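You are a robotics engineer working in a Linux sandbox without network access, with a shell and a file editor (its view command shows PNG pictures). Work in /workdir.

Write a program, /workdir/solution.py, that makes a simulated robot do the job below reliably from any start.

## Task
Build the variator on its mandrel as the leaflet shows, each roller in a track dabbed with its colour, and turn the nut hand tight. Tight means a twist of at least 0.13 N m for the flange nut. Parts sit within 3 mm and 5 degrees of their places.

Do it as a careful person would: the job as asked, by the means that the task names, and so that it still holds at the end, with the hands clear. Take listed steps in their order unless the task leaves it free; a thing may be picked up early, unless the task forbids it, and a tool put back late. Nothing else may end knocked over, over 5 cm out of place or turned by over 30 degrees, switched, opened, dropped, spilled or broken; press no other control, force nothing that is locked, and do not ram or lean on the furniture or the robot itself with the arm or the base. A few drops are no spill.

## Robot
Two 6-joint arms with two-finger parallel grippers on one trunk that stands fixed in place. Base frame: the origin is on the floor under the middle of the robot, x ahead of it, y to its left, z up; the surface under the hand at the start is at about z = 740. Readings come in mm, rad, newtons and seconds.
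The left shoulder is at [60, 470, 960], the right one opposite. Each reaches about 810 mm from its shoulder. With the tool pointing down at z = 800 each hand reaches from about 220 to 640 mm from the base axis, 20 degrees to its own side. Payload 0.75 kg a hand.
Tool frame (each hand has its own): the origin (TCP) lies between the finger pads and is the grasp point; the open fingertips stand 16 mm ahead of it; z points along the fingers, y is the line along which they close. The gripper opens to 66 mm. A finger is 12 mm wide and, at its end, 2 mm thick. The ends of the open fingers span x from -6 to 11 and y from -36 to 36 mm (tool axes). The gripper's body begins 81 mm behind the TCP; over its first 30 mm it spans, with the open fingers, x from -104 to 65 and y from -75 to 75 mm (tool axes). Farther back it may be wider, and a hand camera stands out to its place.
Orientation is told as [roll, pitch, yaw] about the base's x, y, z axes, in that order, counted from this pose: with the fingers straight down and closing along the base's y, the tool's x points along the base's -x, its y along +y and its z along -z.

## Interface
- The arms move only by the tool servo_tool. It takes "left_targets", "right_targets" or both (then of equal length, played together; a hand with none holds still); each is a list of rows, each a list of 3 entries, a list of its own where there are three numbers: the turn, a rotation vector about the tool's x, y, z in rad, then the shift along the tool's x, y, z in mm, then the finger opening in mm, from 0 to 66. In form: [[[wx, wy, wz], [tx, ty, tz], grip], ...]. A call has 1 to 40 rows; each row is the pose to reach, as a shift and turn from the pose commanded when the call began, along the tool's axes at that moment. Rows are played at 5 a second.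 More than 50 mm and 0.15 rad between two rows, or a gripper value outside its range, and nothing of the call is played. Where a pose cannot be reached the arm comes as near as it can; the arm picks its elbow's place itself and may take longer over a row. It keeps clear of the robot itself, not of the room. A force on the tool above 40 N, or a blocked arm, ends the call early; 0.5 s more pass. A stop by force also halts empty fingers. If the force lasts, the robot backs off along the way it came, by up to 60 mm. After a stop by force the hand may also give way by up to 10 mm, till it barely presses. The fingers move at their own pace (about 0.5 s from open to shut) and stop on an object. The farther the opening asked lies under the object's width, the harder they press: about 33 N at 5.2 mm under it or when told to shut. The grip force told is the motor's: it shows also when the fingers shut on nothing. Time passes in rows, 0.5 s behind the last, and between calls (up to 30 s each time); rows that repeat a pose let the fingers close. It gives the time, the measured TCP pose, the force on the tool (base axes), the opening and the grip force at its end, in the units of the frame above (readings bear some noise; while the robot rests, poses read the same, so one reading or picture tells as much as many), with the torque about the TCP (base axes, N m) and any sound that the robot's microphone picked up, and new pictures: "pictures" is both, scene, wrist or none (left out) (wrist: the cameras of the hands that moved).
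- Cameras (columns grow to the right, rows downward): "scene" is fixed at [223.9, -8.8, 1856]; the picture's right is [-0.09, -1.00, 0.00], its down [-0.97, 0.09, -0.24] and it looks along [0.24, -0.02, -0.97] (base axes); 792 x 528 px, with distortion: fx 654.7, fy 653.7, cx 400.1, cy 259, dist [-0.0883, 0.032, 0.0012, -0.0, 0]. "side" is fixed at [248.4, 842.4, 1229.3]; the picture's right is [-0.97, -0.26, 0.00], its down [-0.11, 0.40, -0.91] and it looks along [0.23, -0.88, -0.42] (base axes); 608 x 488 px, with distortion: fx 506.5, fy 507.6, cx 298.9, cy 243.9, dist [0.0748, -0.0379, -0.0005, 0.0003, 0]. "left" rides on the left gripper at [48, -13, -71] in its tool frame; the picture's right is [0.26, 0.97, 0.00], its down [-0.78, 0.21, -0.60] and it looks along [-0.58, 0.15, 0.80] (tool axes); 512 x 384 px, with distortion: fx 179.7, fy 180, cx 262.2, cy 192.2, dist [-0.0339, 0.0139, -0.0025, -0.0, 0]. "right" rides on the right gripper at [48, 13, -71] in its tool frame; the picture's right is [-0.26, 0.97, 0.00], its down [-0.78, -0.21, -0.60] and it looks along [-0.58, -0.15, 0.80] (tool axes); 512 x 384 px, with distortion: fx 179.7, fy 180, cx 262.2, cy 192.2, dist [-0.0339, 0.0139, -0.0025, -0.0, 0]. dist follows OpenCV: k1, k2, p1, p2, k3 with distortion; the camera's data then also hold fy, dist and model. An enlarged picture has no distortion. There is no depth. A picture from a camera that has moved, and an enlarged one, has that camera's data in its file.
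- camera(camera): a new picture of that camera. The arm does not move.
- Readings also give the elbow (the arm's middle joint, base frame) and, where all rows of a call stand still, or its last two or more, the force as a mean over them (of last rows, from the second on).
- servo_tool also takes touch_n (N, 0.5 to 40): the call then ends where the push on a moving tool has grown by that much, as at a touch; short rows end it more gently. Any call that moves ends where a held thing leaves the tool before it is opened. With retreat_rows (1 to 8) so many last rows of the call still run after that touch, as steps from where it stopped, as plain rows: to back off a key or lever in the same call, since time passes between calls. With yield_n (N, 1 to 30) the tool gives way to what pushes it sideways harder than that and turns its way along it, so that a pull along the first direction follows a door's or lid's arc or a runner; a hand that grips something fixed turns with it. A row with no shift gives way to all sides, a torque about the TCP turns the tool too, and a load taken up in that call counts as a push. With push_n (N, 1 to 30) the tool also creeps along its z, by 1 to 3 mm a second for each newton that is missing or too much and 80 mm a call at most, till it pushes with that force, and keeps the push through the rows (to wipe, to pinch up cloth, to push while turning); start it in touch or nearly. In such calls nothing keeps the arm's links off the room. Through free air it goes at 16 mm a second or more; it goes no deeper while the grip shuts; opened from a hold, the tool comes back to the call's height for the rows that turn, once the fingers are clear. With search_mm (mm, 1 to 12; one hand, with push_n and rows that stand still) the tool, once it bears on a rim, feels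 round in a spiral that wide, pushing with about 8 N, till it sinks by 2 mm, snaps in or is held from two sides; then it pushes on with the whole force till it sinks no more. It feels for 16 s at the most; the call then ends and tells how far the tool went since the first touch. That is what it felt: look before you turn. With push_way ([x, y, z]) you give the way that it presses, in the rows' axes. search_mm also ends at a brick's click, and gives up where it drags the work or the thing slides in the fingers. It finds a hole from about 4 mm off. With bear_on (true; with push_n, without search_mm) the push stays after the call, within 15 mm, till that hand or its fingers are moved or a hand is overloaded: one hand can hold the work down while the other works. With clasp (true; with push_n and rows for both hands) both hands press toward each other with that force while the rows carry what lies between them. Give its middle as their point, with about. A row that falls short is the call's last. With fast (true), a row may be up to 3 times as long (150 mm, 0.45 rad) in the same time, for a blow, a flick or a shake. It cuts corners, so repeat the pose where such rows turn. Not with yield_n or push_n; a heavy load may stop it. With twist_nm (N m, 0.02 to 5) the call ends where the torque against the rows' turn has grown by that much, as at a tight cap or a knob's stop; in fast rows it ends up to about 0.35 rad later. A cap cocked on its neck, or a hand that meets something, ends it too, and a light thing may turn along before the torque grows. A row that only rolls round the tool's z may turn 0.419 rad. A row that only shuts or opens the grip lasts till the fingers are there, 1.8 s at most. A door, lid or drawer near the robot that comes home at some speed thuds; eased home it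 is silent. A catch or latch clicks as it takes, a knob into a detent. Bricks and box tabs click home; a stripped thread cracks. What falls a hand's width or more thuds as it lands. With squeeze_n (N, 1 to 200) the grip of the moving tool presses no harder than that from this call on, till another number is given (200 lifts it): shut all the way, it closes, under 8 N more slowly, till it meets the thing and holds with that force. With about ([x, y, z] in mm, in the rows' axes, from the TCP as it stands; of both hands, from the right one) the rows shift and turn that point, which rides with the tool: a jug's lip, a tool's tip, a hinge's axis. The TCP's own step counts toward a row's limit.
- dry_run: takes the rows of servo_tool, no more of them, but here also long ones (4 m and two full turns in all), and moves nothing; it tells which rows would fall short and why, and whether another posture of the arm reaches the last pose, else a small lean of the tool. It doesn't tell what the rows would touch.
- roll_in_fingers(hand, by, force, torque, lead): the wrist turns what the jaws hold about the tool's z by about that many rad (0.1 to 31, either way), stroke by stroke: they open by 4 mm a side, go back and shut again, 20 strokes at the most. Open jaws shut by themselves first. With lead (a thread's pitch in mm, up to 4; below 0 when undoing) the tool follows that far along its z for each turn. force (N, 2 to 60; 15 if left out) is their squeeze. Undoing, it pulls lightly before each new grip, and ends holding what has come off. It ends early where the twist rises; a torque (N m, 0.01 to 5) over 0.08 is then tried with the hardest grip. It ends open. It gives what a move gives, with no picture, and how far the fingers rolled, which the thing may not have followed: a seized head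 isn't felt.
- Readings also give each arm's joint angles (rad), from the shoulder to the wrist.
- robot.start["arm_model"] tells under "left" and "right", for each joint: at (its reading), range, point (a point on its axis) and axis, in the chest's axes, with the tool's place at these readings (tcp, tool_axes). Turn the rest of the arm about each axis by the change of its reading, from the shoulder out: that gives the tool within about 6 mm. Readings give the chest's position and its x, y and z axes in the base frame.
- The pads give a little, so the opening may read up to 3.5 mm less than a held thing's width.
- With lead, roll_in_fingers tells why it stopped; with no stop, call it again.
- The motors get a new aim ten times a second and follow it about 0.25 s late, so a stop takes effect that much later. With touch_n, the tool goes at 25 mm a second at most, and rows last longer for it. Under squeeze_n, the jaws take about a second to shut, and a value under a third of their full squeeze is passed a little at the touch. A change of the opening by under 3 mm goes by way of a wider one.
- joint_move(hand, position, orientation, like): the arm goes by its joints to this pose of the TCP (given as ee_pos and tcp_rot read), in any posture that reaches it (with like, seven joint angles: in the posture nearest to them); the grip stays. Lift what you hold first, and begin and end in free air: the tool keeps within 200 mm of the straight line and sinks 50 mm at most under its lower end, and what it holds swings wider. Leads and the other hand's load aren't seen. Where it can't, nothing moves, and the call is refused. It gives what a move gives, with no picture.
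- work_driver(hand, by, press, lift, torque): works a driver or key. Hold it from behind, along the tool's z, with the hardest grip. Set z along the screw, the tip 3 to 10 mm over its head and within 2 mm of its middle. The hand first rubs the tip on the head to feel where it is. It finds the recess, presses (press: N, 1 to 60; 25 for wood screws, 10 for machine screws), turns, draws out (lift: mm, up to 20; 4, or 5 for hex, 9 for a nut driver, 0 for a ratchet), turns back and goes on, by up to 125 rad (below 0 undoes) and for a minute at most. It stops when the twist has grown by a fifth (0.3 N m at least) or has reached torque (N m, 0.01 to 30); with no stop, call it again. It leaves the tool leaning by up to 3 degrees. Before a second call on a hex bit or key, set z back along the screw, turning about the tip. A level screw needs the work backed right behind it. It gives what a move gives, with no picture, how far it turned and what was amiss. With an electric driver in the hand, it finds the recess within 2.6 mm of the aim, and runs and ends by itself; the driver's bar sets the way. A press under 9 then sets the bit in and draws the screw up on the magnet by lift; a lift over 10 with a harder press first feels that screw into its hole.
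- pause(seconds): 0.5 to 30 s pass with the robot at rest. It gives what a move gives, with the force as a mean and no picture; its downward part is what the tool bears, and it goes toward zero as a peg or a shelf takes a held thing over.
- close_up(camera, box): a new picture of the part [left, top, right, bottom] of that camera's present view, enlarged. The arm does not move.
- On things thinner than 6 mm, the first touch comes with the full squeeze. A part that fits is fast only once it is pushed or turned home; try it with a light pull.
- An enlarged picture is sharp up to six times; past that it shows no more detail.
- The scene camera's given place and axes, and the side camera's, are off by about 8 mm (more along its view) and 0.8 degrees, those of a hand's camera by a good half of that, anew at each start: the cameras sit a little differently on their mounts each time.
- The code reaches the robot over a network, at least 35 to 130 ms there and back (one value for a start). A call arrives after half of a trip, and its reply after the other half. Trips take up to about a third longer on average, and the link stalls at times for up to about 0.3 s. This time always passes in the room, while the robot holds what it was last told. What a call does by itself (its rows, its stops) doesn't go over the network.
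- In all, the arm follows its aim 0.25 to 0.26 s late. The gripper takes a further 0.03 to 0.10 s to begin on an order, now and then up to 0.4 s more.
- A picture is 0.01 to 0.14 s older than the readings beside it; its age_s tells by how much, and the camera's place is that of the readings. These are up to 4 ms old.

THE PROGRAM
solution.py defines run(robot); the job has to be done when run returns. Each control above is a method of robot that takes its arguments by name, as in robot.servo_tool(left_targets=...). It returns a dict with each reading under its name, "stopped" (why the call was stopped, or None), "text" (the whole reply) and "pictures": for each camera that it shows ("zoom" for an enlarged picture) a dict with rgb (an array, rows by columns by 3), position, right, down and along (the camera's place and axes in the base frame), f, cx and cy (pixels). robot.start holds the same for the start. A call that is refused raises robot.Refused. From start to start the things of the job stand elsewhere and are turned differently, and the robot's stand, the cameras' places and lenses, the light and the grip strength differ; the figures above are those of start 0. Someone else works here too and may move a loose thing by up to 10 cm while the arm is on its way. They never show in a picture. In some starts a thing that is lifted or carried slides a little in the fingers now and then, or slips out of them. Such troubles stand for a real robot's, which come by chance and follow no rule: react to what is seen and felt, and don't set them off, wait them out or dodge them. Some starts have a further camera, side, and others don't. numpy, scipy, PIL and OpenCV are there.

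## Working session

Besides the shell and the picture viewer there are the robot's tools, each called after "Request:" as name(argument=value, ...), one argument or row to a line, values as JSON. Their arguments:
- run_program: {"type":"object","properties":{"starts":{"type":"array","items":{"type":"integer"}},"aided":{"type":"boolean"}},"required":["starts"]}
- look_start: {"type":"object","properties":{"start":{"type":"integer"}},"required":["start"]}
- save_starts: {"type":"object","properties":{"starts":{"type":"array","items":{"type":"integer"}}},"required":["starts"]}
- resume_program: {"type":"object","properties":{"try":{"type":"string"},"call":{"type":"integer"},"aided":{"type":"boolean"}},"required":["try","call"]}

Start 0 reads:
time_s: 0.0
left_ee_pos: [285.0, 49.8, 1086.3]
left_tcp_rot: [0.019, 0.01, -0.003]
left_ft_force: [0.0, -1.6, -0.2]
left_wrist_torque: [0.01, 0.02, -0.02]
left_width: 66.1
left_grasp_force: 0.1
left_joint angles: [1.079, 0.497, 0.0, 0.766, 0.002, 1.901, 1.075]
left_elbow: [149.5, 299.6, 1195.8]
right_ee_pos: [282.7, -213.8, 1131.7]
right_tcp_rot: [-0.016, 0.012, 0.002]
right_ft_force: [-0.2, -0.2, 0.3]
right_wrist_torque: [-0.01, -0.03, 0.03]
right_width: 66.3
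right_grasp_force: 0.0
right_joint angles: [0.855, -0.026, 0.0, 1.361, 0.0, 1.826, 0.853]
right_elbow: [95.1, -431.4, 1261.8]
chest position: [0.0, -0.0, 960.1]
chest axes: [[1.0, 0.0, 0.0], [0.0, 1.0, 0.0], [0.0, 0.0, 1.0]]
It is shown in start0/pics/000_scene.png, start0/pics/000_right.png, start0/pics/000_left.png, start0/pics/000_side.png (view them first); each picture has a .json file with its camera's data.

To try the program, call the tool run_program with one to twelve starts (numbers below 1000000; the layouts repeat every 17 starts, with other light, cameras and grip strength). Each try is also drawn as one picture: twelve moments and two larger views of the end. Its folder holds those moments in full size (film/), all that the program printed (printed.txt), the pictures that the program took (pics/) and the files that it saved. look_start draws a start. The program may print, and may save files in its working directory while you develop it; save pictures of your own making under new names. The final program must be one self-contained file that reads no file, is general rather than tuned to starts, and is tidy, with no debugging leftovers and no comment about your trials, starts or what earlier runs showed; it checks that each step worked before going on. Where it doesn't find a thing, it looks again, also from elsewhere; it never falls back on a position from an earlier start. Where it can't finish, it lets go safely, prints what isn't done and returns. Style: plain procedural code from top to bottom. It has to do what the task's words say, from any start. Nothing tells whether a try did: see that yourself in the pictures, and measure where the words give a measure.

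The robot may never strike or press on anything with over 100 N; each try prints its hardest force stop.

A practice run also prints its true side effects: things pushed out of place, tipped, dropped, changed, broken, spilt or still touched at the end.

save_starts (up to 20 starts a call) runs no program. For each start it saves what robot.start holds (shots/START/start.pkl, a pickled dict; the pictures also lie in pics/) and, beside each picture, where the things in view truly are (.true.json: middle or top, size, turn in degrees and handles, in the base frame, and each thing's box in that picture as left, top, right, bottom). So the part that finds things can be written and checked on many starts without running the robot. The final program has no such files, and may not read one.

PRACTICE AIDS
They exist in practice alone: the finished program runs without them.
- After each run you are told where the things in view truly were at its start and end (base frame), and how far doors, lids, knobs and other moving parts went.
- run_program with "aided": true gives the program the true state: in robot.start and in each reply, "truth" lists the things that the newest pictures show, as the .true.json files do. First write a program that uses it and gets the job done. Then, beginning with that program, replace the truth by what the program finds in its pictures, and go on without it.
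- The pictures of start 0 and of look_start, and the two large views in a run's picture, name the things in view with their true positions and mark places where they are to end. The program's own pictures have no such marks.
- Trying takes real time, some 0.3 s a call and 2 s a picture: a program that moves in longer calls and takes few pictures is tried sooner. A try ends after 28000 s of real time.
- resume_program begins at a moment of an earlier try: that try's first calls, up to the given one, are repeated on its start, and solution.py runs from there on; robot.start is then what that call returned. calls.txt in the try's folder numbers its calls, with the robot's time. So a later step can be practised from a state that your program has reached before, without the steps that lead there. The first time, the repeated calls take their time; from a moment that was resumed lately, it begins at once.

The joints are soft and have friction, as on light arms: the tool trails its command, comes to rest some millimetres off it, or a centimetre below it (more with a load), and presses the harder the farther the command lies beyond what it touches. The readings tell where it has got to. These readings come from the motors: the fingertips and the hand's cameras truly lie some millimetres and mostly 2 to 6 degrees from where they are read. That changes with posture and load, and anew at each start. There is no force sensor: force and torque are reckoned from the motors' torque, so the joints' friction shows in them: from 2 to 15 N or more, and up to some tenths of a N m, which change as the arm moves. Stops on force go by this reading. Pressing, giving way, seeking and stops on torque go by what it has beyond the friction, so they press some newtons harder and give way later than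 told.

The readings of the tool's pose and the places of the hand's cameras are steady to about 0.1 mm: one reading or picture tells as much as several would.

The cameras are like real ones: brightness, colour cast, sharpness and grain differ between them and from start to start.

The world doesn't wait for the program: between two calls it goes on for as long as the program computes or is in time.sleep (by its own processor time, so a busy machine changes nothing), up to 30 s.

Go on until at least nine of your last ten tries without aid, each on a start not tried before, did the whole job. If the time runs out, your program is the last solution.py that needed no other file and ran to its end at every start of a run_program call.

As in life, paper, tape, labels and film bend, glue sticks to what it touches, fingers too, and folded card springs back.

```bash
cd /workdir; ls -laR . | head -50; cat start0/pics/*.json; nproc; free -g; python3 -c "import cv2, scipy, numpy; print(cv2.__version__, scipy.__version__, numpy.__version__)"
```

```text
.:
total 16
drwxr-xr-x  4 agent agent 4096 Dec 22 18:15 .
drwxr-xr-x 22 root  root  4096 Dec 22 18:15 ..
drwxr-xr-x  2 agent agent 4096 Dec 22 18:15 pics
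drwxr-xr-x  3 agent agent 4096 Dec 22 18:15 start0

./pics:
total 8
drwxr-xr-x 2 agent agent 4096 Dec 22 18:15 .
drwxr-xr-x 4 agent agent 4096 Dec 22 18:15 ..

./start0:
total 12
drwxr-xr-x 3 agent agent 4096 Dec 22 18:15 .
drwxr-xr-x 4 agent agent 4096 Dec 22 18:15 ..
drwxr-xr-x 2 agent agent 4096 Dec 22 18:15 pics

./start0/pics:
total 1448
drwxr-xr-x 2 agent agent   4096 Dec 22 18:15 .
drwxr-xr-x 3 agent agent   4096 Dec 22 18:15 ..
-rw-r--r-- 1 agent agent    272 Jan  1  1970 000_left.json
-rw-r--r-- 1 agent agent 278976 Jan  1  1970 000_left.png
-rw-r--r-- 1 agent agent    275 Jan  1  1970 000_right.json
-rw-r--r-- 1 agent agent 251013 Jan  1  1970 000_right.png
-rw-r--r-- 1 agent agent    271 Jan  1  1970 000_scene.json
-rw-r--r-- 1 agent agent 536002 Jan  1  1970 000_scene.png
-rw-r--r-- 1 agent agent    276 Jan  1  1970 000_side.json
-rw-r--r-- 1 agent agent 384146 Jan  1  1970 000_side.png
{"position": [238.0, 36.0, 1157.8], "right": [-0.2525, 0.9673, 0.0222], "down": [0.7832, 0.1908, 0.5918], "along": [0.5683, 0.1668, -0.8058], "f": 179.7, "cx": 262.2, "cy": 192.2, "fy": 180.0, "dist": [-0.0339, 0.0139, -0.0025, -0.0, 0], "model": "radial", "age_s": 0.048}{"position": [235.1, -199.6, 1203.3], "right": [0.2538, 0.967, -0.0176], "down": [0.7838, -0.1951, 0.5895], "along": [0.5667, -0.1635, -0.8076], "f": 179.7, "cx": 262.2, "cy": 192.2, "fy": 180.0, "dist": [-0.0339, 0.0139, -0.0025, -0.0, 0], "model": "radial", "age_s": 0.022}{"position": [223.9, -8.8, 1856.0], "right": [-0.0915, -0.9958, 0.0], "down": [-0.9664, 0.0888, -0.2413], "along": [0.2402, -0.0221, -0.9705], "f": 654.7, "cx": 400.1, "cy": 259.0, "fy": 653.7, "dist": [-0.0883, 0.032, 0.0012, -0.0, 0], "model": "radial", "age_s": 0.016}{"position": [248.4, 842.4, 1229.3], "right": [-0.9666, -0.2561, 0.0],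 "down": [-0.1069, 0.4034, -0.9088], "along": [0.2327, -0.8784, -0.4173], "f": 506.5, "cx": 298.9, "cy": 243.9, "fy": 507.6, "dist": [0.0748, -0.0379, -0.0005, 0.0003, 0], "model": "radial", "age_s": 0.045}2
               total        used        free      shared  buff/cache   available
Mem:               3           0           3           0           0           3
Swap:              0           0           0
4.12.0 1.16.1 2.3.5
```

View /workdir/start0/pics/000_scene.png

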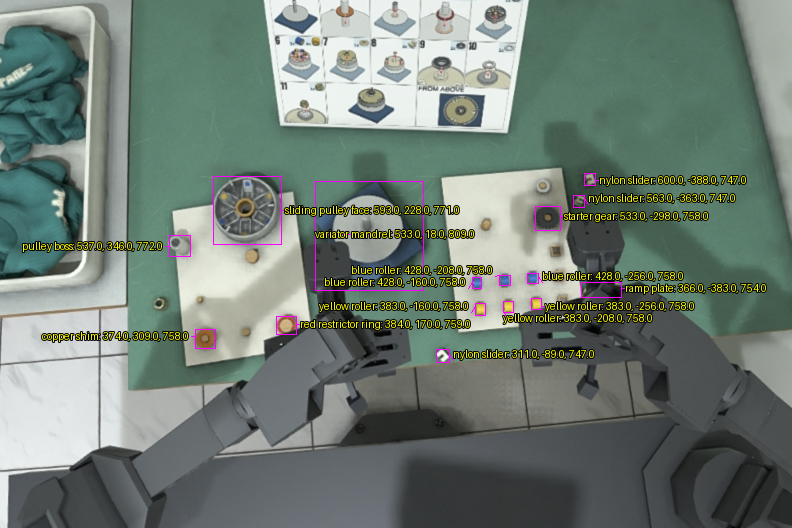

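View /workdir/start0/pics/000_right.png

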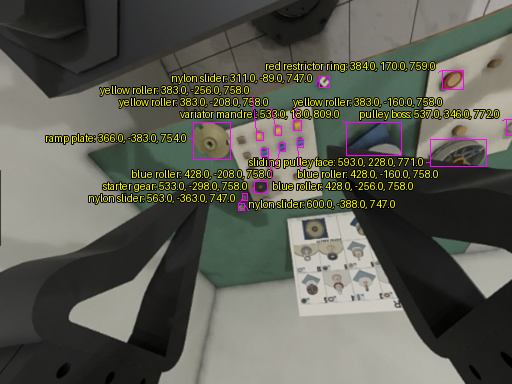

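View /workdir/start0/pics/000_left.png

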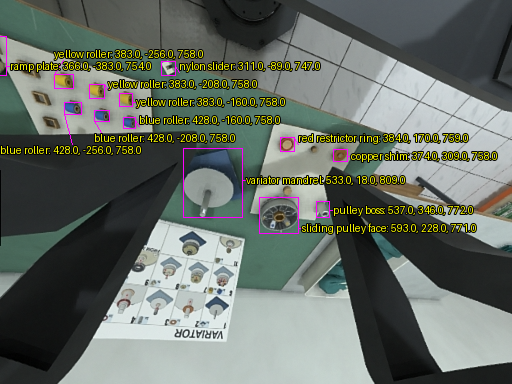

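View /workdir/start0/pics/000_side.png

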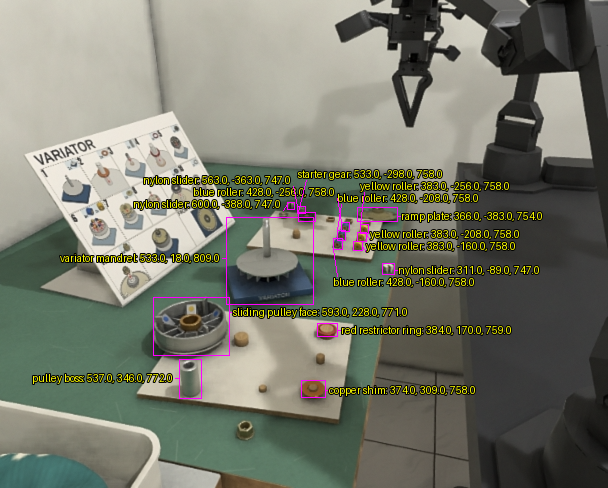

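Request:
save_starts(
  starts=[0,1,2,3,4,5,6,7,8,9,10,11,12,13,14,15,16],
)

```text
shots/0: start.pkl, pics/000_scene.true.json, pics/000_right.true.json, pics/000_left.true.json, pics/000_side.true.json
shots/1: start.pkl, pics/000_scene.true.json, pics/000_right.true.json, pics/000_left.true.json, pics/000_side.true.json
shots/2: start.pkl, pics/000_scene.true.json, pics/000_right.true.json, pics/000_left.true.json, pics/000_side.true.json
shots/3: start.pkl, pics/000_scene.true.json, pics/000_right.true.json, pics/000_left.true.json, pics/000_side.true.json
shots/4: start.pkl, pics/000_scene.true.json, pics/000_right.true.json, pics/000_left.true.json, pics/000_side.true.json
shots/5: start.pkl, pics/000_scene.true.json, pics/000_right.true.json, pics/000_left.true.json, pics/000_side.true.json
shots/6: start.pkl, pics/000_scene.true.json, pics/000_right.true.json, pics/000_left.true.json, pics/000_side.true.json
shots/7: start.pkl, pics/000_scene.true.json, pics/000_right.true.json, pics/000_left.true.json, pics/000_side.true.json
shots/8: start.pkl, pics/000_scene.true.json, pics/000_right.true.json, pics/000_left.true.json, pics/000_side.true.json
shots/9: start.pkl, pics/000_scene.true.json, pics/000_right.true.json, pics/000_left.true.json, pics/000_side.true.json
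shots/10: start.pkl, pics/000_scene.true.json, pics/000_right.true.json, pics/000_left.true.json, pics/000_side.true.json
shots/11: start.pkl, pics/000_scene.true.json, pics/000_right.true.json, pics/000_left.true.json, pics/000_side.true.json
shots/12: start.pkl, pics/000_scene.true.json, pics/000_right.true.json, pics/000_left.true.json, pics/000_side.true.json
shots/13: start.pkl, pics/000_scene.true.json, pics/000_right.true.json, pics/000_left.true.json, pics/000_side.true.json
shots/14: start.pkl, pics/000_scene.true.json, pics/000_right.true.json, pics/000_left.true.json, pics/000_side.true.json
shots/15: start.pkl, pics/000_scene.true.json, pics/000_right.true.json, pics/000_left.true.json, pics/000_side.true.json
shots/16: start.pkl, pics/000_scene.true.json, pics/000_right.true.json, pics/000_left.true.json, pics/000_side.true.json
```

```bash
cd /workdir; ls -R shots | head -40; cat shots/0/pics/*scene*.true.json
```

```text
shots:
0
1
10
11
12
13
14
15
16
2
3
4
5
6
7
8
9

shots/0:
pics
start.pkl

shots/0/pics:
000_left.json
000_left.png
000_left.true.json
000_right.json
000_right.png
000_right.true.json
000_scene.json
000_scene.png
000_scene.true.json
000_side.json
000_side.png
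000_side.true.json

shots/1:
pics
start.pkl
{"time_s": 0.0, "things": [{"name": "variator mandrel", "centre": [533.0, 18.0, 809.0], "size": [150.0, 130.0, 138.0], "yaw": -151.0, "tilt": 0, "foot_top_z": [740.0, 877.0], "box": [315, 181, 423, 290]}, {"name": "copper shim", "centre": [374.0, 309.0, 758.0], "size": [33.0, 33.0, 2.0], "yaw": -86.0, "tilt": 0, "foot_top_z": [757.0, 759.0], "box": [195, 329, 215, 348]}, {"name": "pulley boss", "centre": [537.0, 346.0, 772.0], "size": [24.0, 24.0, 46.0], "yaw": 48.0, "tilt": 0, "foot_top_z": [749.0, 795.0], "box": [169, 235, 190, 256]}, {"name": "red restrictor ring", "centre": [384.0, 170.0, 759.0], "size": [33.0, 33.0, 4.0], "yaw": -86.0, "tilt": 0, "foot_top_z": [757.0, 761.0], "box": [276, 316, 296, 334]}, {"name": "sliding pulley face", "centre": [593.0, 228.0, 771.0], "size": [118.0, 118.0, 45.0], "yaw": -95.0, "tilt": 0, "foot_top_z": [749.0, 794.0], "box": [213, 176, 281, 244]}, {"name": "yellow roller", "centre": [383.0, -160.0, 758.0], "size": [18.0, 18.0, 14.0], "yaw": -180.0, "tilt": 90, "foot_top_z": [749.0, 767.0], "box": [475, 303, 485, 315]}, {"name": "blue roller", "centre": [428.0, -160.0, 758.0], "size": [18.0, 18.0, 14.0], "yaw": -180.0, "tilt": 90, "foot_top_z": [749.0, 767.0], "box": [472, 277, 481, 288]}, {"name": "yellow roller", "centre": [383.0, -208.0, 758.0], "size": [18.0, 18.0, 14.0], "yaw": -180.0, "tilt": 90, "foot_top_z": [749.0, 767.0], "box": [503, 301, 513, 312]}, {"name": "blue roller", "centre": [428.0, -208.0, 758.0], "size": [18.0, 18.0, 14.0], "yaw": -180.0, "tilt": 90, "foot_top_z": [749.0, 767.0], "box": [499, 275, 510, 285]}, {"name": "yellow roller", "centre": [383.0, -256.0, 758.0], "size": [18.0, 18.0, 14.0], "yaw": -180.0, "tilt": 90, "foot_top_z": [749.0, 767.0], "box": [531, 298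, 541, 309]}, {"name": "blue roller", "centre": [428.0, -256.0, 758.0], "size": [18.0, 18.0, 14.0], "yaw": -180.0, "tilt": 90, "foot_top_z": [749.0, 767.0], "box": [527, 273, 538, 283]}, {"name": "ramp plate", "centre": [366.0, -383.0, 754.0], "size": [100.0, 100.0, 18.0], "yaw": 72.0, "tilt": 6, "foot_top_z": [739.0, 769.0], "box": [581, 282, 621, 297]}, {"name": "nylon slider", "centre": [600.0, -388.0, 747.0], "size": [13.0, 18.0, 15.0], "yaw": 100.0, "tilt": 0, "foot_top_z": [740.0, 755.0], "box": [584, 173, 595, 185]}, {"name": "nylon slider", "centre": [311.0, -89.0, 747.0], "size": [13.0, 18.0, 15.0], "yaw": 126.0, "tilt": 0, "foot_top_z": [740.0, 755.0], "box": [436, 349, 449, 362]}, {"name": "nylon slider", "centre": [563.0, -363.0, 747.0], "size": [13.0, 18.0, 15.0], "yaw": -116.0, "tilt": 180, "foot_top_z": [740.0, 755.0], "box": [573, 195, 584, 207]}, {"name": "starter gear", "centre": [533.0, -298.0, 758.0], "size": [41.0, 41.0, 7.0], "yaw": -90.0, "tilt": 0, "foot_top_z": [755.0, 762.0], "box": [535, 206, 560, 230]}]}
```

```bash
cd /workdir; cat > show_truth.py <<'E'
import json,glob,pickle,sys
for s in range(17):
    T={}
    for f in glob.glob(f'shots/{s}/pics/*.true.json'):
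        for t in json.load(open(f))['things']:
            T[(t['name'],tuple(t['centre']))]=t
    print('==',s, [f.split('_')[-1] for f in glob.glob(f'shots/{s}/pics/*.png')])
    for k in sorted(T):
        t=T[k]; print('  ',t['name'],t['centre'],t['size'],t['yaw'],t['tilt'],t['foot_top_z'],{a:b for a,b in t.items() if a not in('name','centre','size','yaw','tilt','foot_top_z','box')} or '')
E
python3 show_truth.py | head -130; python3 -c "
import pickle
d=pickle.load(open('shots/0/start.pkl','rb'))
for k,v in d.items():
    if k=='pictures': print({a:{c:(e if c!='rgb' else e.shape) for c,e in b.items()} for a,b in v.items()})
    else: print(k,v)
"
```

```text
== 0 ['scene.png', 'left.png', 'right.png', 'side.png']
   blue roller [428.0, -256.0, 758.0] [18.0, 18.0, 14.0] -180.0 90 [749.0, 767.0] 
   blue roller [428.0, -208.0, 758.0] [18.0, 18.0, 14.0] -180.0 90 [749.0, 767.0] 
   blue roller [428.0, -160.0, 758.0] [18.0, 18.0, 14.0] -180.0 90 [749.0, 767.0] 
   copper shim [374.0, 309.0, 758.0] [33.0, 33.0, 2.0] -86.0 0 [757.0, 759.0] 
   nylon slider [311.0, -89.0, 747.0] [13.0, 18.0, 15.0] 126.0 0 [740.0, 755.0] 
   nylon slider [563.0, -363.0, 747.0] [13.0, 18.0, 15.0] -116.0 180 [740.0, 755.0] 
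   nylon slider [600.0, -388.0, 747.0] [13.0, 18.0, 15.0] 100.0 0 [740.0, 755.0] 
   pulley boss [537.0, 346.0, 772.0] [24.0, 24.0, 46.0] 48.0 0 [749.0, 795.0] 
   ramp plate [366.0, -383.0, 754.0] [100.0, 100.0, 18.0] 72.0 6 [739.0, 769.0] 
   red restrictor ring [384.0, 170.0, 759.0] [33.0, 33.0, 4.0] -86.0 0 [757.0, 761.0] 
   sliding pulley face [593.0, 228.0, 771.0] [118.0, 118.0, 45.0] -95.0 0 [749.0, 794.0] 
   starter gear [533.0, -298.0, 758.0] [41.0, 41.0, 7.0] -90.0 0 [755.0, 762.0] 
   variator mandrel [533.0, 18.0, 809.0] [150.0, 130.0, 138.0] -151.0 0 [740.0, 877.0] 
   yellow roller [383.0, -256.0, 758.0] [18.0, 18.0, 14.0] -180.0 90 [749.0, 767.0] 
   yellow roller [383.0, -208.0, 758.0] [18.0, 18.0, 14.0] -180.0 90 [749.0, 767.0] 
   yellow roller [383.0, -160.0, 758.0] [18.0, 18.0, 14.0] -180.0 90 [749.0, 767.0] 
== 1 ['scene.png', 'left.png', 'right.png', 'side.png']
   blue roller [493.0, -81.0, 758.0] [18.0, 18.0, 14.0] -177.0 90 [749.0, 767.0] 
   blue roller [495.0, -129.0, 758.0] [18.0, 18.0, 14.0] -177.0 90 [749.0, 767.0] 
   blue roller [497.0, -177.0, 758.0] [18.0, 18.0, 14.0] -177.0 90 [749.0, 767.0] 
   copper shim [431.0, 468.0, 758.0] [33.0, 33.0, 2.0] -89.0 0 [757.0, 759.0] 
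   nylon slider [386.0, -93.0, 746.0] [13.0, 18.0, 15.0] -172.0 90 [740.0, 753.0] 
   nylon slider [397.0, -133.0, 746.0] [13.0, 18.0, 15.0] 34.0 90 [740.0, 753.0] 
   nylon slider [727.0, -201.0, 747.0] [13.0, 18.0, 15.0] 53.0 0 [740.0, 755.0] 
   pulley boss [527.0, 197.0, 763.0] [24.0, 24.0, 46.0] -114.0 0 [740.0, 786.0] 
   ramp plate [641.0, -33.0, 758.0] [100.0, 100.0, 18.0] 38.0 10 [736.0, 779.0] 
   red restrictor ring [435.0, 328.0, 759.0] [33.0, 33.0, 4.0] -89.0 0 [757.0, 761.0] 
   sliding pulley face [480.0, 68.0, 762.0] [118.0, 118.0, 45.0] 163.0 0 [740.0, 785.0] 
   starter gear [603.0, -215.0, 758.0] [41.0, 41.0, 7.0] -87.0 0 [755.0, 762.0] 
   variator mandrel [652.0, 136.0, 809.0] [150.0, 130.0, 138.0] 91.0 0 [740.0, 877.0] 
   yellow roller [448.0, -83.0, 758.0] [18.0, 18.0, 14.0] -177.0 90 [749.0, 767.0] 
   yellow roller [450.0, -131.0, 758.0] [18.0, 18.0, 14.0] -177.0 90 [749.0, 767.0] 
   yellow roller [452.0, -179.0, 758.0] [18.0, 18.0, 14.0] -177.0 90 [749.0, 767.0] 
== 2 ['scene.png', 'left.png', 'right.png', 'side.png']
   blue roller [330.0, -109.0, 758.0] [18.0, 18.0, 14.0] -176.0 90 [749.0, 767.0] 
   blue roller [334.0, -157.0, 758.0] [18.0, 18.0, 14.0] -176.0 90 [749.0, 767.0] 
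   blue roller [337.0, -205.0, 758.0] [18.0, 18.0, 14.0] -176.0 90 [749.0, 767.0] 
   copper shim [266.0, 398.0, 758.0] [33.0, 33.0, 2.0] -89.0 0 [757.0, 759.0] 
   nylon slider [266.0, -337.0, 747.0] [13.0, 18.0, 15.0] 61.0 0 [740.0, 755.0] 
   nylon slider [569.0, -120.0, 747.0] [13.0, 18.0, 15.0] -69.0 0 [740.0, 755.0] 
   nylon slider [583.0, -271.0, 747.0] [13.0, 18.0, 15.0] 87.0 0 [740.0, 755.0] 
   pulley boss [267.0, 125.0, 763.0] [24.0, 24.0, 46.0] 73.0 0 [740.0, 786.0] 
   ramp plate [434.0, -129.0, 764.0] [100.0, 100.0, 18.0] -86.0 0 [755.0, 773.0] 
   red restrictor ring [269.0, 258.0, 759.0] [33.0, 33.0, 4.0] -89.0 0 [757.0, 761.0] 
   sliding pulley face [480.0, 325.0, 771.0] [118.0, 118.0, 45.0] 170.0 0 [749.0, 794.0] 
   starter gear [445.0, -239.0, 758.0] [41.0, 41.0, 7.0] -86.0 0 [755.0, 762.0] 
   variator mandrel [430.0, 78.0, 809.0] [150.0, 130.0, 138.0] -97.0 0 [740.0, 877.0] 
   yellow roller [285.0, -113.0, 758.0] [18.0, 18.0, 14.0] -176.0 90 [749.0, 767.0] 
   yellow roller [289.0, -161.0, 758.0] [18.0, 18.0, 14.0] -176.0 90 [749.0, 767.0] 
   yellow roller [293.0, -208.0, 758.0] [18.0, 18.0, 14.0] -176.0 90 [749.0, 767.0] 
== 3 ['scene.png', 'left.png', 'right.png', 'side.png']
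   blue roller [383.0, -74.0, 758.0] [18.0, 18.0, 14.0] 4.0 90 [748.0, 768.0] 
   blue roller [387.0, -122.0, 758.0] [18.0, 18.0, 14.0] 4.0 90 [748.0, 768.0] 
   blue roller [390.0, -170.0, 758.0] [18.0, 18.0, 14.0] 4.0 90 [748.0, 768.0] 
   copper shim [370.0, 460.0, 758.0] [33.0, 33.0, 2.0] -98.0 0 [757.0, 759.0] 
   nylon slider [267.0, -74.0, 747.0] [13.0, 18.0, 15.0] 152.0 0 [740.0, 755.0] 
   nylon slider [442.0, -38.0, 756.0] [13.0, 18.0, 15.0] 13.0 0 [749.0, 764.0] 
   nylon slider [459.0, 13.0, 747.0] [13.0, 18.0, 15.0] 78.0 0 [740.0, 755.0] 
   pulley boss [422.0, 319.0, 772.0] [24.0, 24.0, 46.0] -45.0 0 [749.0, 795.0] 
   ramp plate [612.0, -226.0, 755.0] [100.0, 100.0, 18.0] 89.0 7 [739.0, 771.0] 
   red restrictor ring [351.0, 321.0, 759.0] [33.0, 33.0, 4.0] -98.0 0 [757.0, 761.0] 
   sliding pulley face [526.0, 409.0, 771.0] [118.0, 118.0, 45.0] 167.0 0 [749.0, 794.0] 
   starter gear [499.0, -204.0, 758.0] [41.0, 41.0, 7.0] -86.0 0 [755.0, 762.0] 
   variator mandrel [376.0, 126.0, 809.0] [150.0, 130.0, 138.0] -177.0 0 [740.0, 877.0] 
   yellow roller [339.0, -77.0, 758.0] [18.0, 18.0, 14.0] 4.0 90 [748.0, 768.0] 
   yellow roller [342.0, -125.0, 758.0] [18.0, 18.0, 14.0] 4.0 90 [748.0, 768.0] 
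   yellow roller [345.0, -173.0, 758.0] [18.0, 18.0, 14.0] 4.0 90 [748.0, 768.0] 
== 4 ['scene.png', 'left.png', 'right.png', 'side.png']
   blue roller [414.0, -226.0, 758.0] [18.0, 18.0, 14.0] 175.0 90 [749.0, 767.0] 
   blue roller [419.0, -178.0, 758.0] [18.0, 18.0, 14.0] 175.0 90 [749.0, 767.0] 
   blue roller [424.0, -131.0, 758.0] [18.0, 18.0, 14.0] 175.0 90 [749.0, 767.0] 
   copper shim [435.0, 386.0, 758.0] [33.0, 33.0, 2.0] -97.0 0 [757.0, 759.0] 
   nylon slider [363.0, -51.0, 747.0] [13.0, 18.0, 15.0] -5.0 0 [740.0, 755.0] 
   nylon slider [602.0, -249.0, 756.0] [13.0, 18.0, 15.0] -78.0 0 [749.0, 764.0] 
   nylon slider [695.0, -230.0, 747.0] [13.0, 18.0, 15.0] -29.0 0 [740.0, 755.0] 
   pulley boss [475.0, -26.0, 763.0] [24.0, 24.0, 46.0] 99.0 0 [740.0, 786.0] 
   ramp plate [605.0, -108.0, 756.0] [100.0, 100.0, 18.0] 96.0 8 [737.0, 775.0] 
   red restrictor ring [417.0, 248.0, 759.0] [33.0, 33.0, 4.0] -97.0 0 [757.0, 761.0] 
   sliding pulley face [541.0, 361.0, 772.0] [118.0, 118.0, 45.0] -119.0 1 [748.0, 796.0] 
   starter gear [514.0, -278.0, 758.0] [41.0, 41.0, 7.0] -95.0 0 [755.0, 762.0] 
   variator mandrel [529.0, 77.0, 809.0] [150.0, 130.0, 138.0] -177.0 0 [740.0, 877.0] 
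   yellow roller [370.0, -222.0, 758.0] [18.0, 18.0, 14.0] 175.0 90 [749.0, 767.0] 
   yellow roller [374.0, -174.0, 758.0] [18.0, 18.0, 14.0] 175.0 90 [749.0, 767.0] 
   yellow roller [379.0, -126.0, 758.0] [18.0, 18.0, 14.0] 175.0 90 [749.0, 767.0] 
== 5 ['scene.png', 'left.png', 'right.png', 'side.png']
   blue roller [368.0, -225.0, 758.0] [18.0, 18.0, 14.0] 180.0 90 [749.0, 767.0] 
   blue roller [368.0, -177.0, 758.0] [18.0, 18.0, 14.0] 180.0 90 [749.0, 767.0] 
   blue roller [369.0, -129.0, 758.0] [18.0, 18.0, 14.0] 180.0 90 [749.0, 767.0] 
   copper shim [344.0, 369.0, 758.0] [33.0, 33.0, 2.0] -89.0 0 [757.0, 759.0] 
   nylon slider [328.0, -94.0, 756.0] [13.0, 18.0, 15.0] 161.0 0 [749.0, 764.0] 
   nylon slider [410.0, -121.0, 756.0] [13.0, 18.0, 15.0] -32.0 0 [749.0, 764.0] 
   nylon slider [617.0, -272.0, 747.0] [13.0, 18.0, 15.0] -82.0 0 [740.0, 755.0] 
   pulley boss [464.0, 394.0, 772.0] [24.0, 24.0, 46.0] -9.0 0 [749.0, 795.0] 
   ramp plate [308.0, 99.0, 749.0] [100.0, 100.0, 18.0] 161.0 0 [740.0, 758.0] 
   red restrictor ring [346.0, 229.0, 759.0] [33.0, 33.0, 4.0] -89.0 0 [757.0, 761.0] 
   sliding pulley face [533.0, 223.0, 771.0] [118.0, 118.0, 45.0] 16.0 0 [749.0, 794.0] 
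   starter gear [472.0, -268.0, 758.0] [41.0, 41.0, 7.0] -90.0 0 [755.0, 762.0] 
   variator mandrel [500.0, 47.0, 809.0] [150.0, 130.0, 138.0] -81.0 0 [740.0, 877.0] 
   yellow roller [323.0, -225.0, 758.0] [18.0, 18.0, 14.0] 180.0 90 [749.0, 767.0] 
   yellow roller [323.0, -177.0, 758.0] [18.0, 18.0, 14.0] 180.0 90 [749.0, 767.0] 
   yellow roller [324.0, -129.0, 758.0] [18.0, 18.0, 14.0] 180.0 90 [749.0, 767.0] 
== 6 ['scene.png', 'left.png', 'right.png', 'side.png']
   blue roller [393.0, -214.0, 758.0] [18.0, 18.0, 14.0] 180.0 90 [749.0, 767.0] 
   blue roller [393.0, -166.0, 758.0] [18.0, 18.0, 14.0] 180.0 90 [749.0, 767.0] 
   blue roller [393.0, -118.0, 758.0] [18.0, 18.0, 14.0] 180.0 90 [749.0, 767.0] 
   copper shim [353.0, 382.0, 758.0] [33.0, 33.0, 2.0] -90.0 0 [757.0, 759.0] 
   nylon slider [299.0, -42.0, 747.0] [13.0, 18.0, 15.0] 6.0 0 [740.0, 755.0] 
   nylon slider [384.0, -329.0, 747.0] [13.0, 18.0, 15.0] 13.0 0 [740.0, 755.0] 
   nylon slider [420.0, -67.0, 747.0] [13.0, 18.0, 15.0] -95.0 0 [740.0, 755.0] 
   pulley boss [384.0, 454.0, 763.0] [24.0, 24.0, 46.0] 106.0 0 [740.0, 786.0] 
   ramp plate [621.0, -295.0, 754.0] [100.0, 100.0, 18.0] 128.0 6 [738.0, 771.0] 
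   red restrictor ring [353.0, 242.0, 759.0] [33.0, 33.0, 4.0] -90.0 0 [757.0, 761.0] 
   sliding pulley face [553.0, 301.0, 771.0] [118.0, 118.0, 45.0] 139.0 0 [749.0, 794.0] 
   starter gear [498.0, -256.0, 758.0] [41.0, 41.0, 7.0] -90.0 0 [755.0, 762.0] 
   variator mandrel [351.0, 91.0, 809.0] [150.0, 130.0, 138.0] 110.0 0 [740.0, 877.0] 
   yellow roller [348.0, -214.0, 758.0] [18.0, 18.0, 14.0] 180.0 90 [749.0, 767.0] 
   yellow roller [348.0, -166.0, 758.0] [18.0, 18.0, 14.0] 180.0 90 [749.0, 767.0] 
   yellow roller [348.0, -118.0, 758.0] [18.0, 18.0, 14.0] 180.0 90 [749.0, 767.0] 
== 7 ['scene.png', 'left.png', 'right.png', 'side.png']
   blue roller [377.0, -144.0, 758.0] [18.0, 18.0, 14.0] -176.0 90 [749.0, 767.0] 
   blue roller [380.0, -192.0, 758.0] [18.0, 18.0, 14.0] -176.0 90 [749.0, 767.0] 
   blue roller [383.0, -240.0, 758.0] [18.0, 18.0, 14.0] -176.0 90 [749.0, 767.0] 
   copper shim [353.0, 382.0, 758.0] [33.0, 33.0, 2.0] -90.0 0 [757.0, 759.0] 
   nylon slider [548.0, -307.0, 756.0] [13.0, 18.0, 15.0] 67.0 0 [749.0, 764.0] 
   nylon slider [610.0, -183.0, 747.0] [13.0, 18.0, 15.0] 62.0 0 [740.0, 755.0] 
   nylon slider [649.0, -277.0, 747.0] [13.0, 18.0, 15.0] 1.0 0 [740.0, 755.0] 
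   pulley boss [418.0, 454.0, 763.0] [24.0, 24.0, 46.0] -46.0 0 [740.0, 786.0] 
   ramp plate [480.0, -165.0, 764.0] [100.0, 100.0, 18.0] -86.0 0 [755.0, 773.0] 
   red restrictor ring [353.0, 242.0, 759.0] [33.0, 33.0, 4.0] -90.0 0 [757.0, 761.0] 
stopped None
text time_s: 0.0
left_ee_pos: [285.0, 49.8, 1086.3]
left_tcp_rot: [0.019, 0.01, -0.003]
left_ft_force: [0.0, -1.6, -0.2]
left_wrist_torque: [0.01, 0.02, -0.02]
left_width: 66.1
left_grasp_force: 0.1
left_joint angles: [1.079, 0.497, 0.0, 0.766, 0.002, 1.901, 1.075]
left_elbow: [149.5, 299.6, 1195.8]
right_ee_pos: [282.7, -213.8, 1131.7]
right_tcp_rot: [-0.016, 0.012, 0.002]
right_ft_force: [-0.2, -0.2, 0.3]
right_wrist_torque: [-0.01, -0.03, 0.03]
right_width: 66.3
right_grasp_force: 0.0
right_joint angles: [0.855, -0.026, 0.0, 1.361, 0.0, 1.826, 0.853]
right_elbow: [95.1, -431.4, 1261.8]
chest position: [0.0, -0.0, 960.1]
chest axes: [[1.0, 0.0, 0.0], [0.0, 1.0, 0.0], [0.0, 0.0, 1.0]]
time_s 0.0
left_ee_pos [285.0, 49.8, 1086.3]
left_tcp_rot [0.019, 0.01, -0.003]
left_ft_force [0.0, -1.6, -0.2]
left_wrist_torque [0.01, 0.02, -0.02]
left_width 66.1
left_grasp_force 0.1
left_joint angles [1.079, 0.497, 0.0, 0.766, 0.002, 1.901, 1.075]
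left_elbow [149.5, 299.6, 1195.8]
right_ee_pos [282.7, -213.8, 1131.7]
right_tcp_rot [-0.016, 0.012, 0.002]
right_ft_force [-0.2, -0.2, 0.3]
right_wrist_torque [-0.01, -0.03, 0.03]
right_width 66.3
right_grasp_force 0.0
right_joint angles [0.855, -0.026, 0.0, 1.361, 0.0, 1.826, 0.853]
right_elbow [95.1, -431.4, 1261.8]
chest position [0.0, -0.0, 960.1]
chest axes [[1.0, 0.0, 0.0], [0.0, 1.0, 0.0], [0.0, 0.0, 1.0]]
{'scene': {'position': array([ 223.9,   -8.8, 1856. ]), 'right': array([-0.0915, -0.9958,  0.    ]), 'down': array([-0.9664,  0.0888, -0.2413]), 'along': array([ 0.2402, -0.0221, -0.9705]), 'f': 654.7, 'cx': 400.1, 'cy': 259.0, 'fy': 653.7, 'dist': array([-0.0883,  0.032 ,  0.0012, -0.    ,  0.    ]), 'model': 'radial', 'age_s': 0.016, 'rgb': (528, 792, 3)}, 'right': {'position': array([ 235.1, -199.6, 1203.3]), 'right': array([ 0.2538,  0.967 , -0.0176]), 'down': array([ 0.7838, -0.1951,  0.5895]), 'along': array([ 0.5667, -0.1635, -0.8076]), 'f': 179.7, 'cx': 262.2, 'cy': 192.2, 'fy': 180.0, 'dist': array([-0.0339,  0.0139, -0.0025, -0.    ,  0.    ]), 'model': 'radial', 'age_s': 0.022, 'rgb': (384, 512, 3)}, 'left': {'position': array([ 238. ,   36. , 1157.8]), 'right': array([-0.2525,  0.9673,  0.0222]), 'down': array([0.7832, 0.1908, 0.5918]), 'along': array([ 0.5683,  0.1668, -0.8058]), 'f': 179.7, 'cx': 262.2, 'cy': 192.2, 'fy': 180.0, 'dist': array([-0.0339,  0.0139, -0.0025, -0.    ,  0.    ]), 'model': 'radial', 'age_s': 0.048, 'rgb': (384, 512, 3)}, 'side': {'position': array([ 248.4,  842.4, 1229.3]), 'right': array([-0.9666, -0.2561,  0.    ]), 'down': array([-0.1069,  0.4034, -0.9088]), 'along': array([ 0.2327, -0.8784, -0.4173]), 'f': 506.5, 'cx': 298.9, 'cy': 243.9, 'fy': 507.6, 'dist': array([ 0.0748, -0.0379, -0.0005,  0.0003,  0.    ]), 'model':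 'radial', 'age_s': 0.045, 'rgb': (488, 608, 3)}}
arm_model {'left': {'at': [1.07896, 0.49724, 0.0, 0.76637, 0.00122, 1.90119, 1.07547], 'range': [[-3.05433, 3.05433], [-1.81514, 1.22173], [0.0, 0.0], [0.03491, 3.10669], [-3.05433, 3.05433], [-1.8326, 2.19911], [-3.05433, 3.05433]], 'point': [[60.0, 470.0, -48.1], [60.0, 470.0, 0.0], [60.0, 470.0, 0.0], [152.3, 297.7, 235.3], [242.3, 129.7, 295.7], [287.4, 45.7, 326.0], [286.1, 47.8, 221.3]], 'axis': [[0.0, 0.0, -1.0], [0.8814, 0.4723, 0.0], [0.0, 0.0, 0.0], [0.8814, 0.4723, 0.0], [-0.4502, 0.8402, -0.3024], [0.8816, 0.472, -0.0012], [0.012, -0.0199, 0.9997]], 'slides': [False, False, False, False, False, False, False], 'tcp': [285.0, 49.7, 126.3], 'tool_axes': [[-0.9999, 0.0029, 0.0113], [0.0032, 0.9998, 0.0199], [-0.0112, 0.0199, -0.9997]]}, 'right': {'at': [0.85591, -0.02601, 0.0, 1.36205, 0.00052, 1.82596, 0.85294], 'range': [[-3.05433, 3.05433], [-1.81514, 1.22173], [0.0, 0.0], [0.03491, 3.10669], [-3.05433, 3.05433], [-1.8326, 2.19911], [-3.05433, 3.05433]], 'point': [[60.0, -470.0, -48.0], [60.0, -470.0, 0.0], [60.0, -470.0, 0.0], [93.9, -431.0, 301.5], [221.4, -284.1, 348.0], [285.2, -210.6, 371.3], [283.7, -212.2, 266.5]], 'axis': [[0.0, 0.0, 1.0], [-0.7551, 0.6556, 0.0], [0.0, 0.0, 0.0], [-0.7551, 0.6556, 0.0], [0.6376, 0.7344, 0.2327], [-0.7552, 0.6554, 0.0006], [-0.0137, -0.0149, -0.9998]], 'slides': [False, False, False, False, False, False, False], 'tcp': [282.5, -213.6, 171.6], 'tool_axes': [[-0.9999, -0.0022, 0.0129], [-0.0024, 0.9999, -0.0148], [-0.0129, -0.0149, -0.9998]]}}
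```

```bash
cd /workdir; python3 -c "
import cv2,numpy as np
ims=[cv2.imread(f'shots/{s}/pics/000_scene.png') for s in range(1,17)]
print([i.shape for i in ims])
for k in range(4):
    a=ims[4*k:4*k+4]
    cv2.imwrite(f'pics/m{k}.png',np.vstack([np.hstack(a[:2]),np.hstack(a[2:])]))
"
```

```text
[(528, 792, 3), (528, 792, 3), (528, 792, 3), (528, 792, 3), (528, 792, 3), (528, 792, 3), (528, 792, 3), (528, 792, 3), (528, 792, 3), (528, 792, 3), (528, 792, 3), (528, 792, 3), (528, 792, 3), (528, 792, 3), (528, 792, 3), (528, 792, 3)]
```

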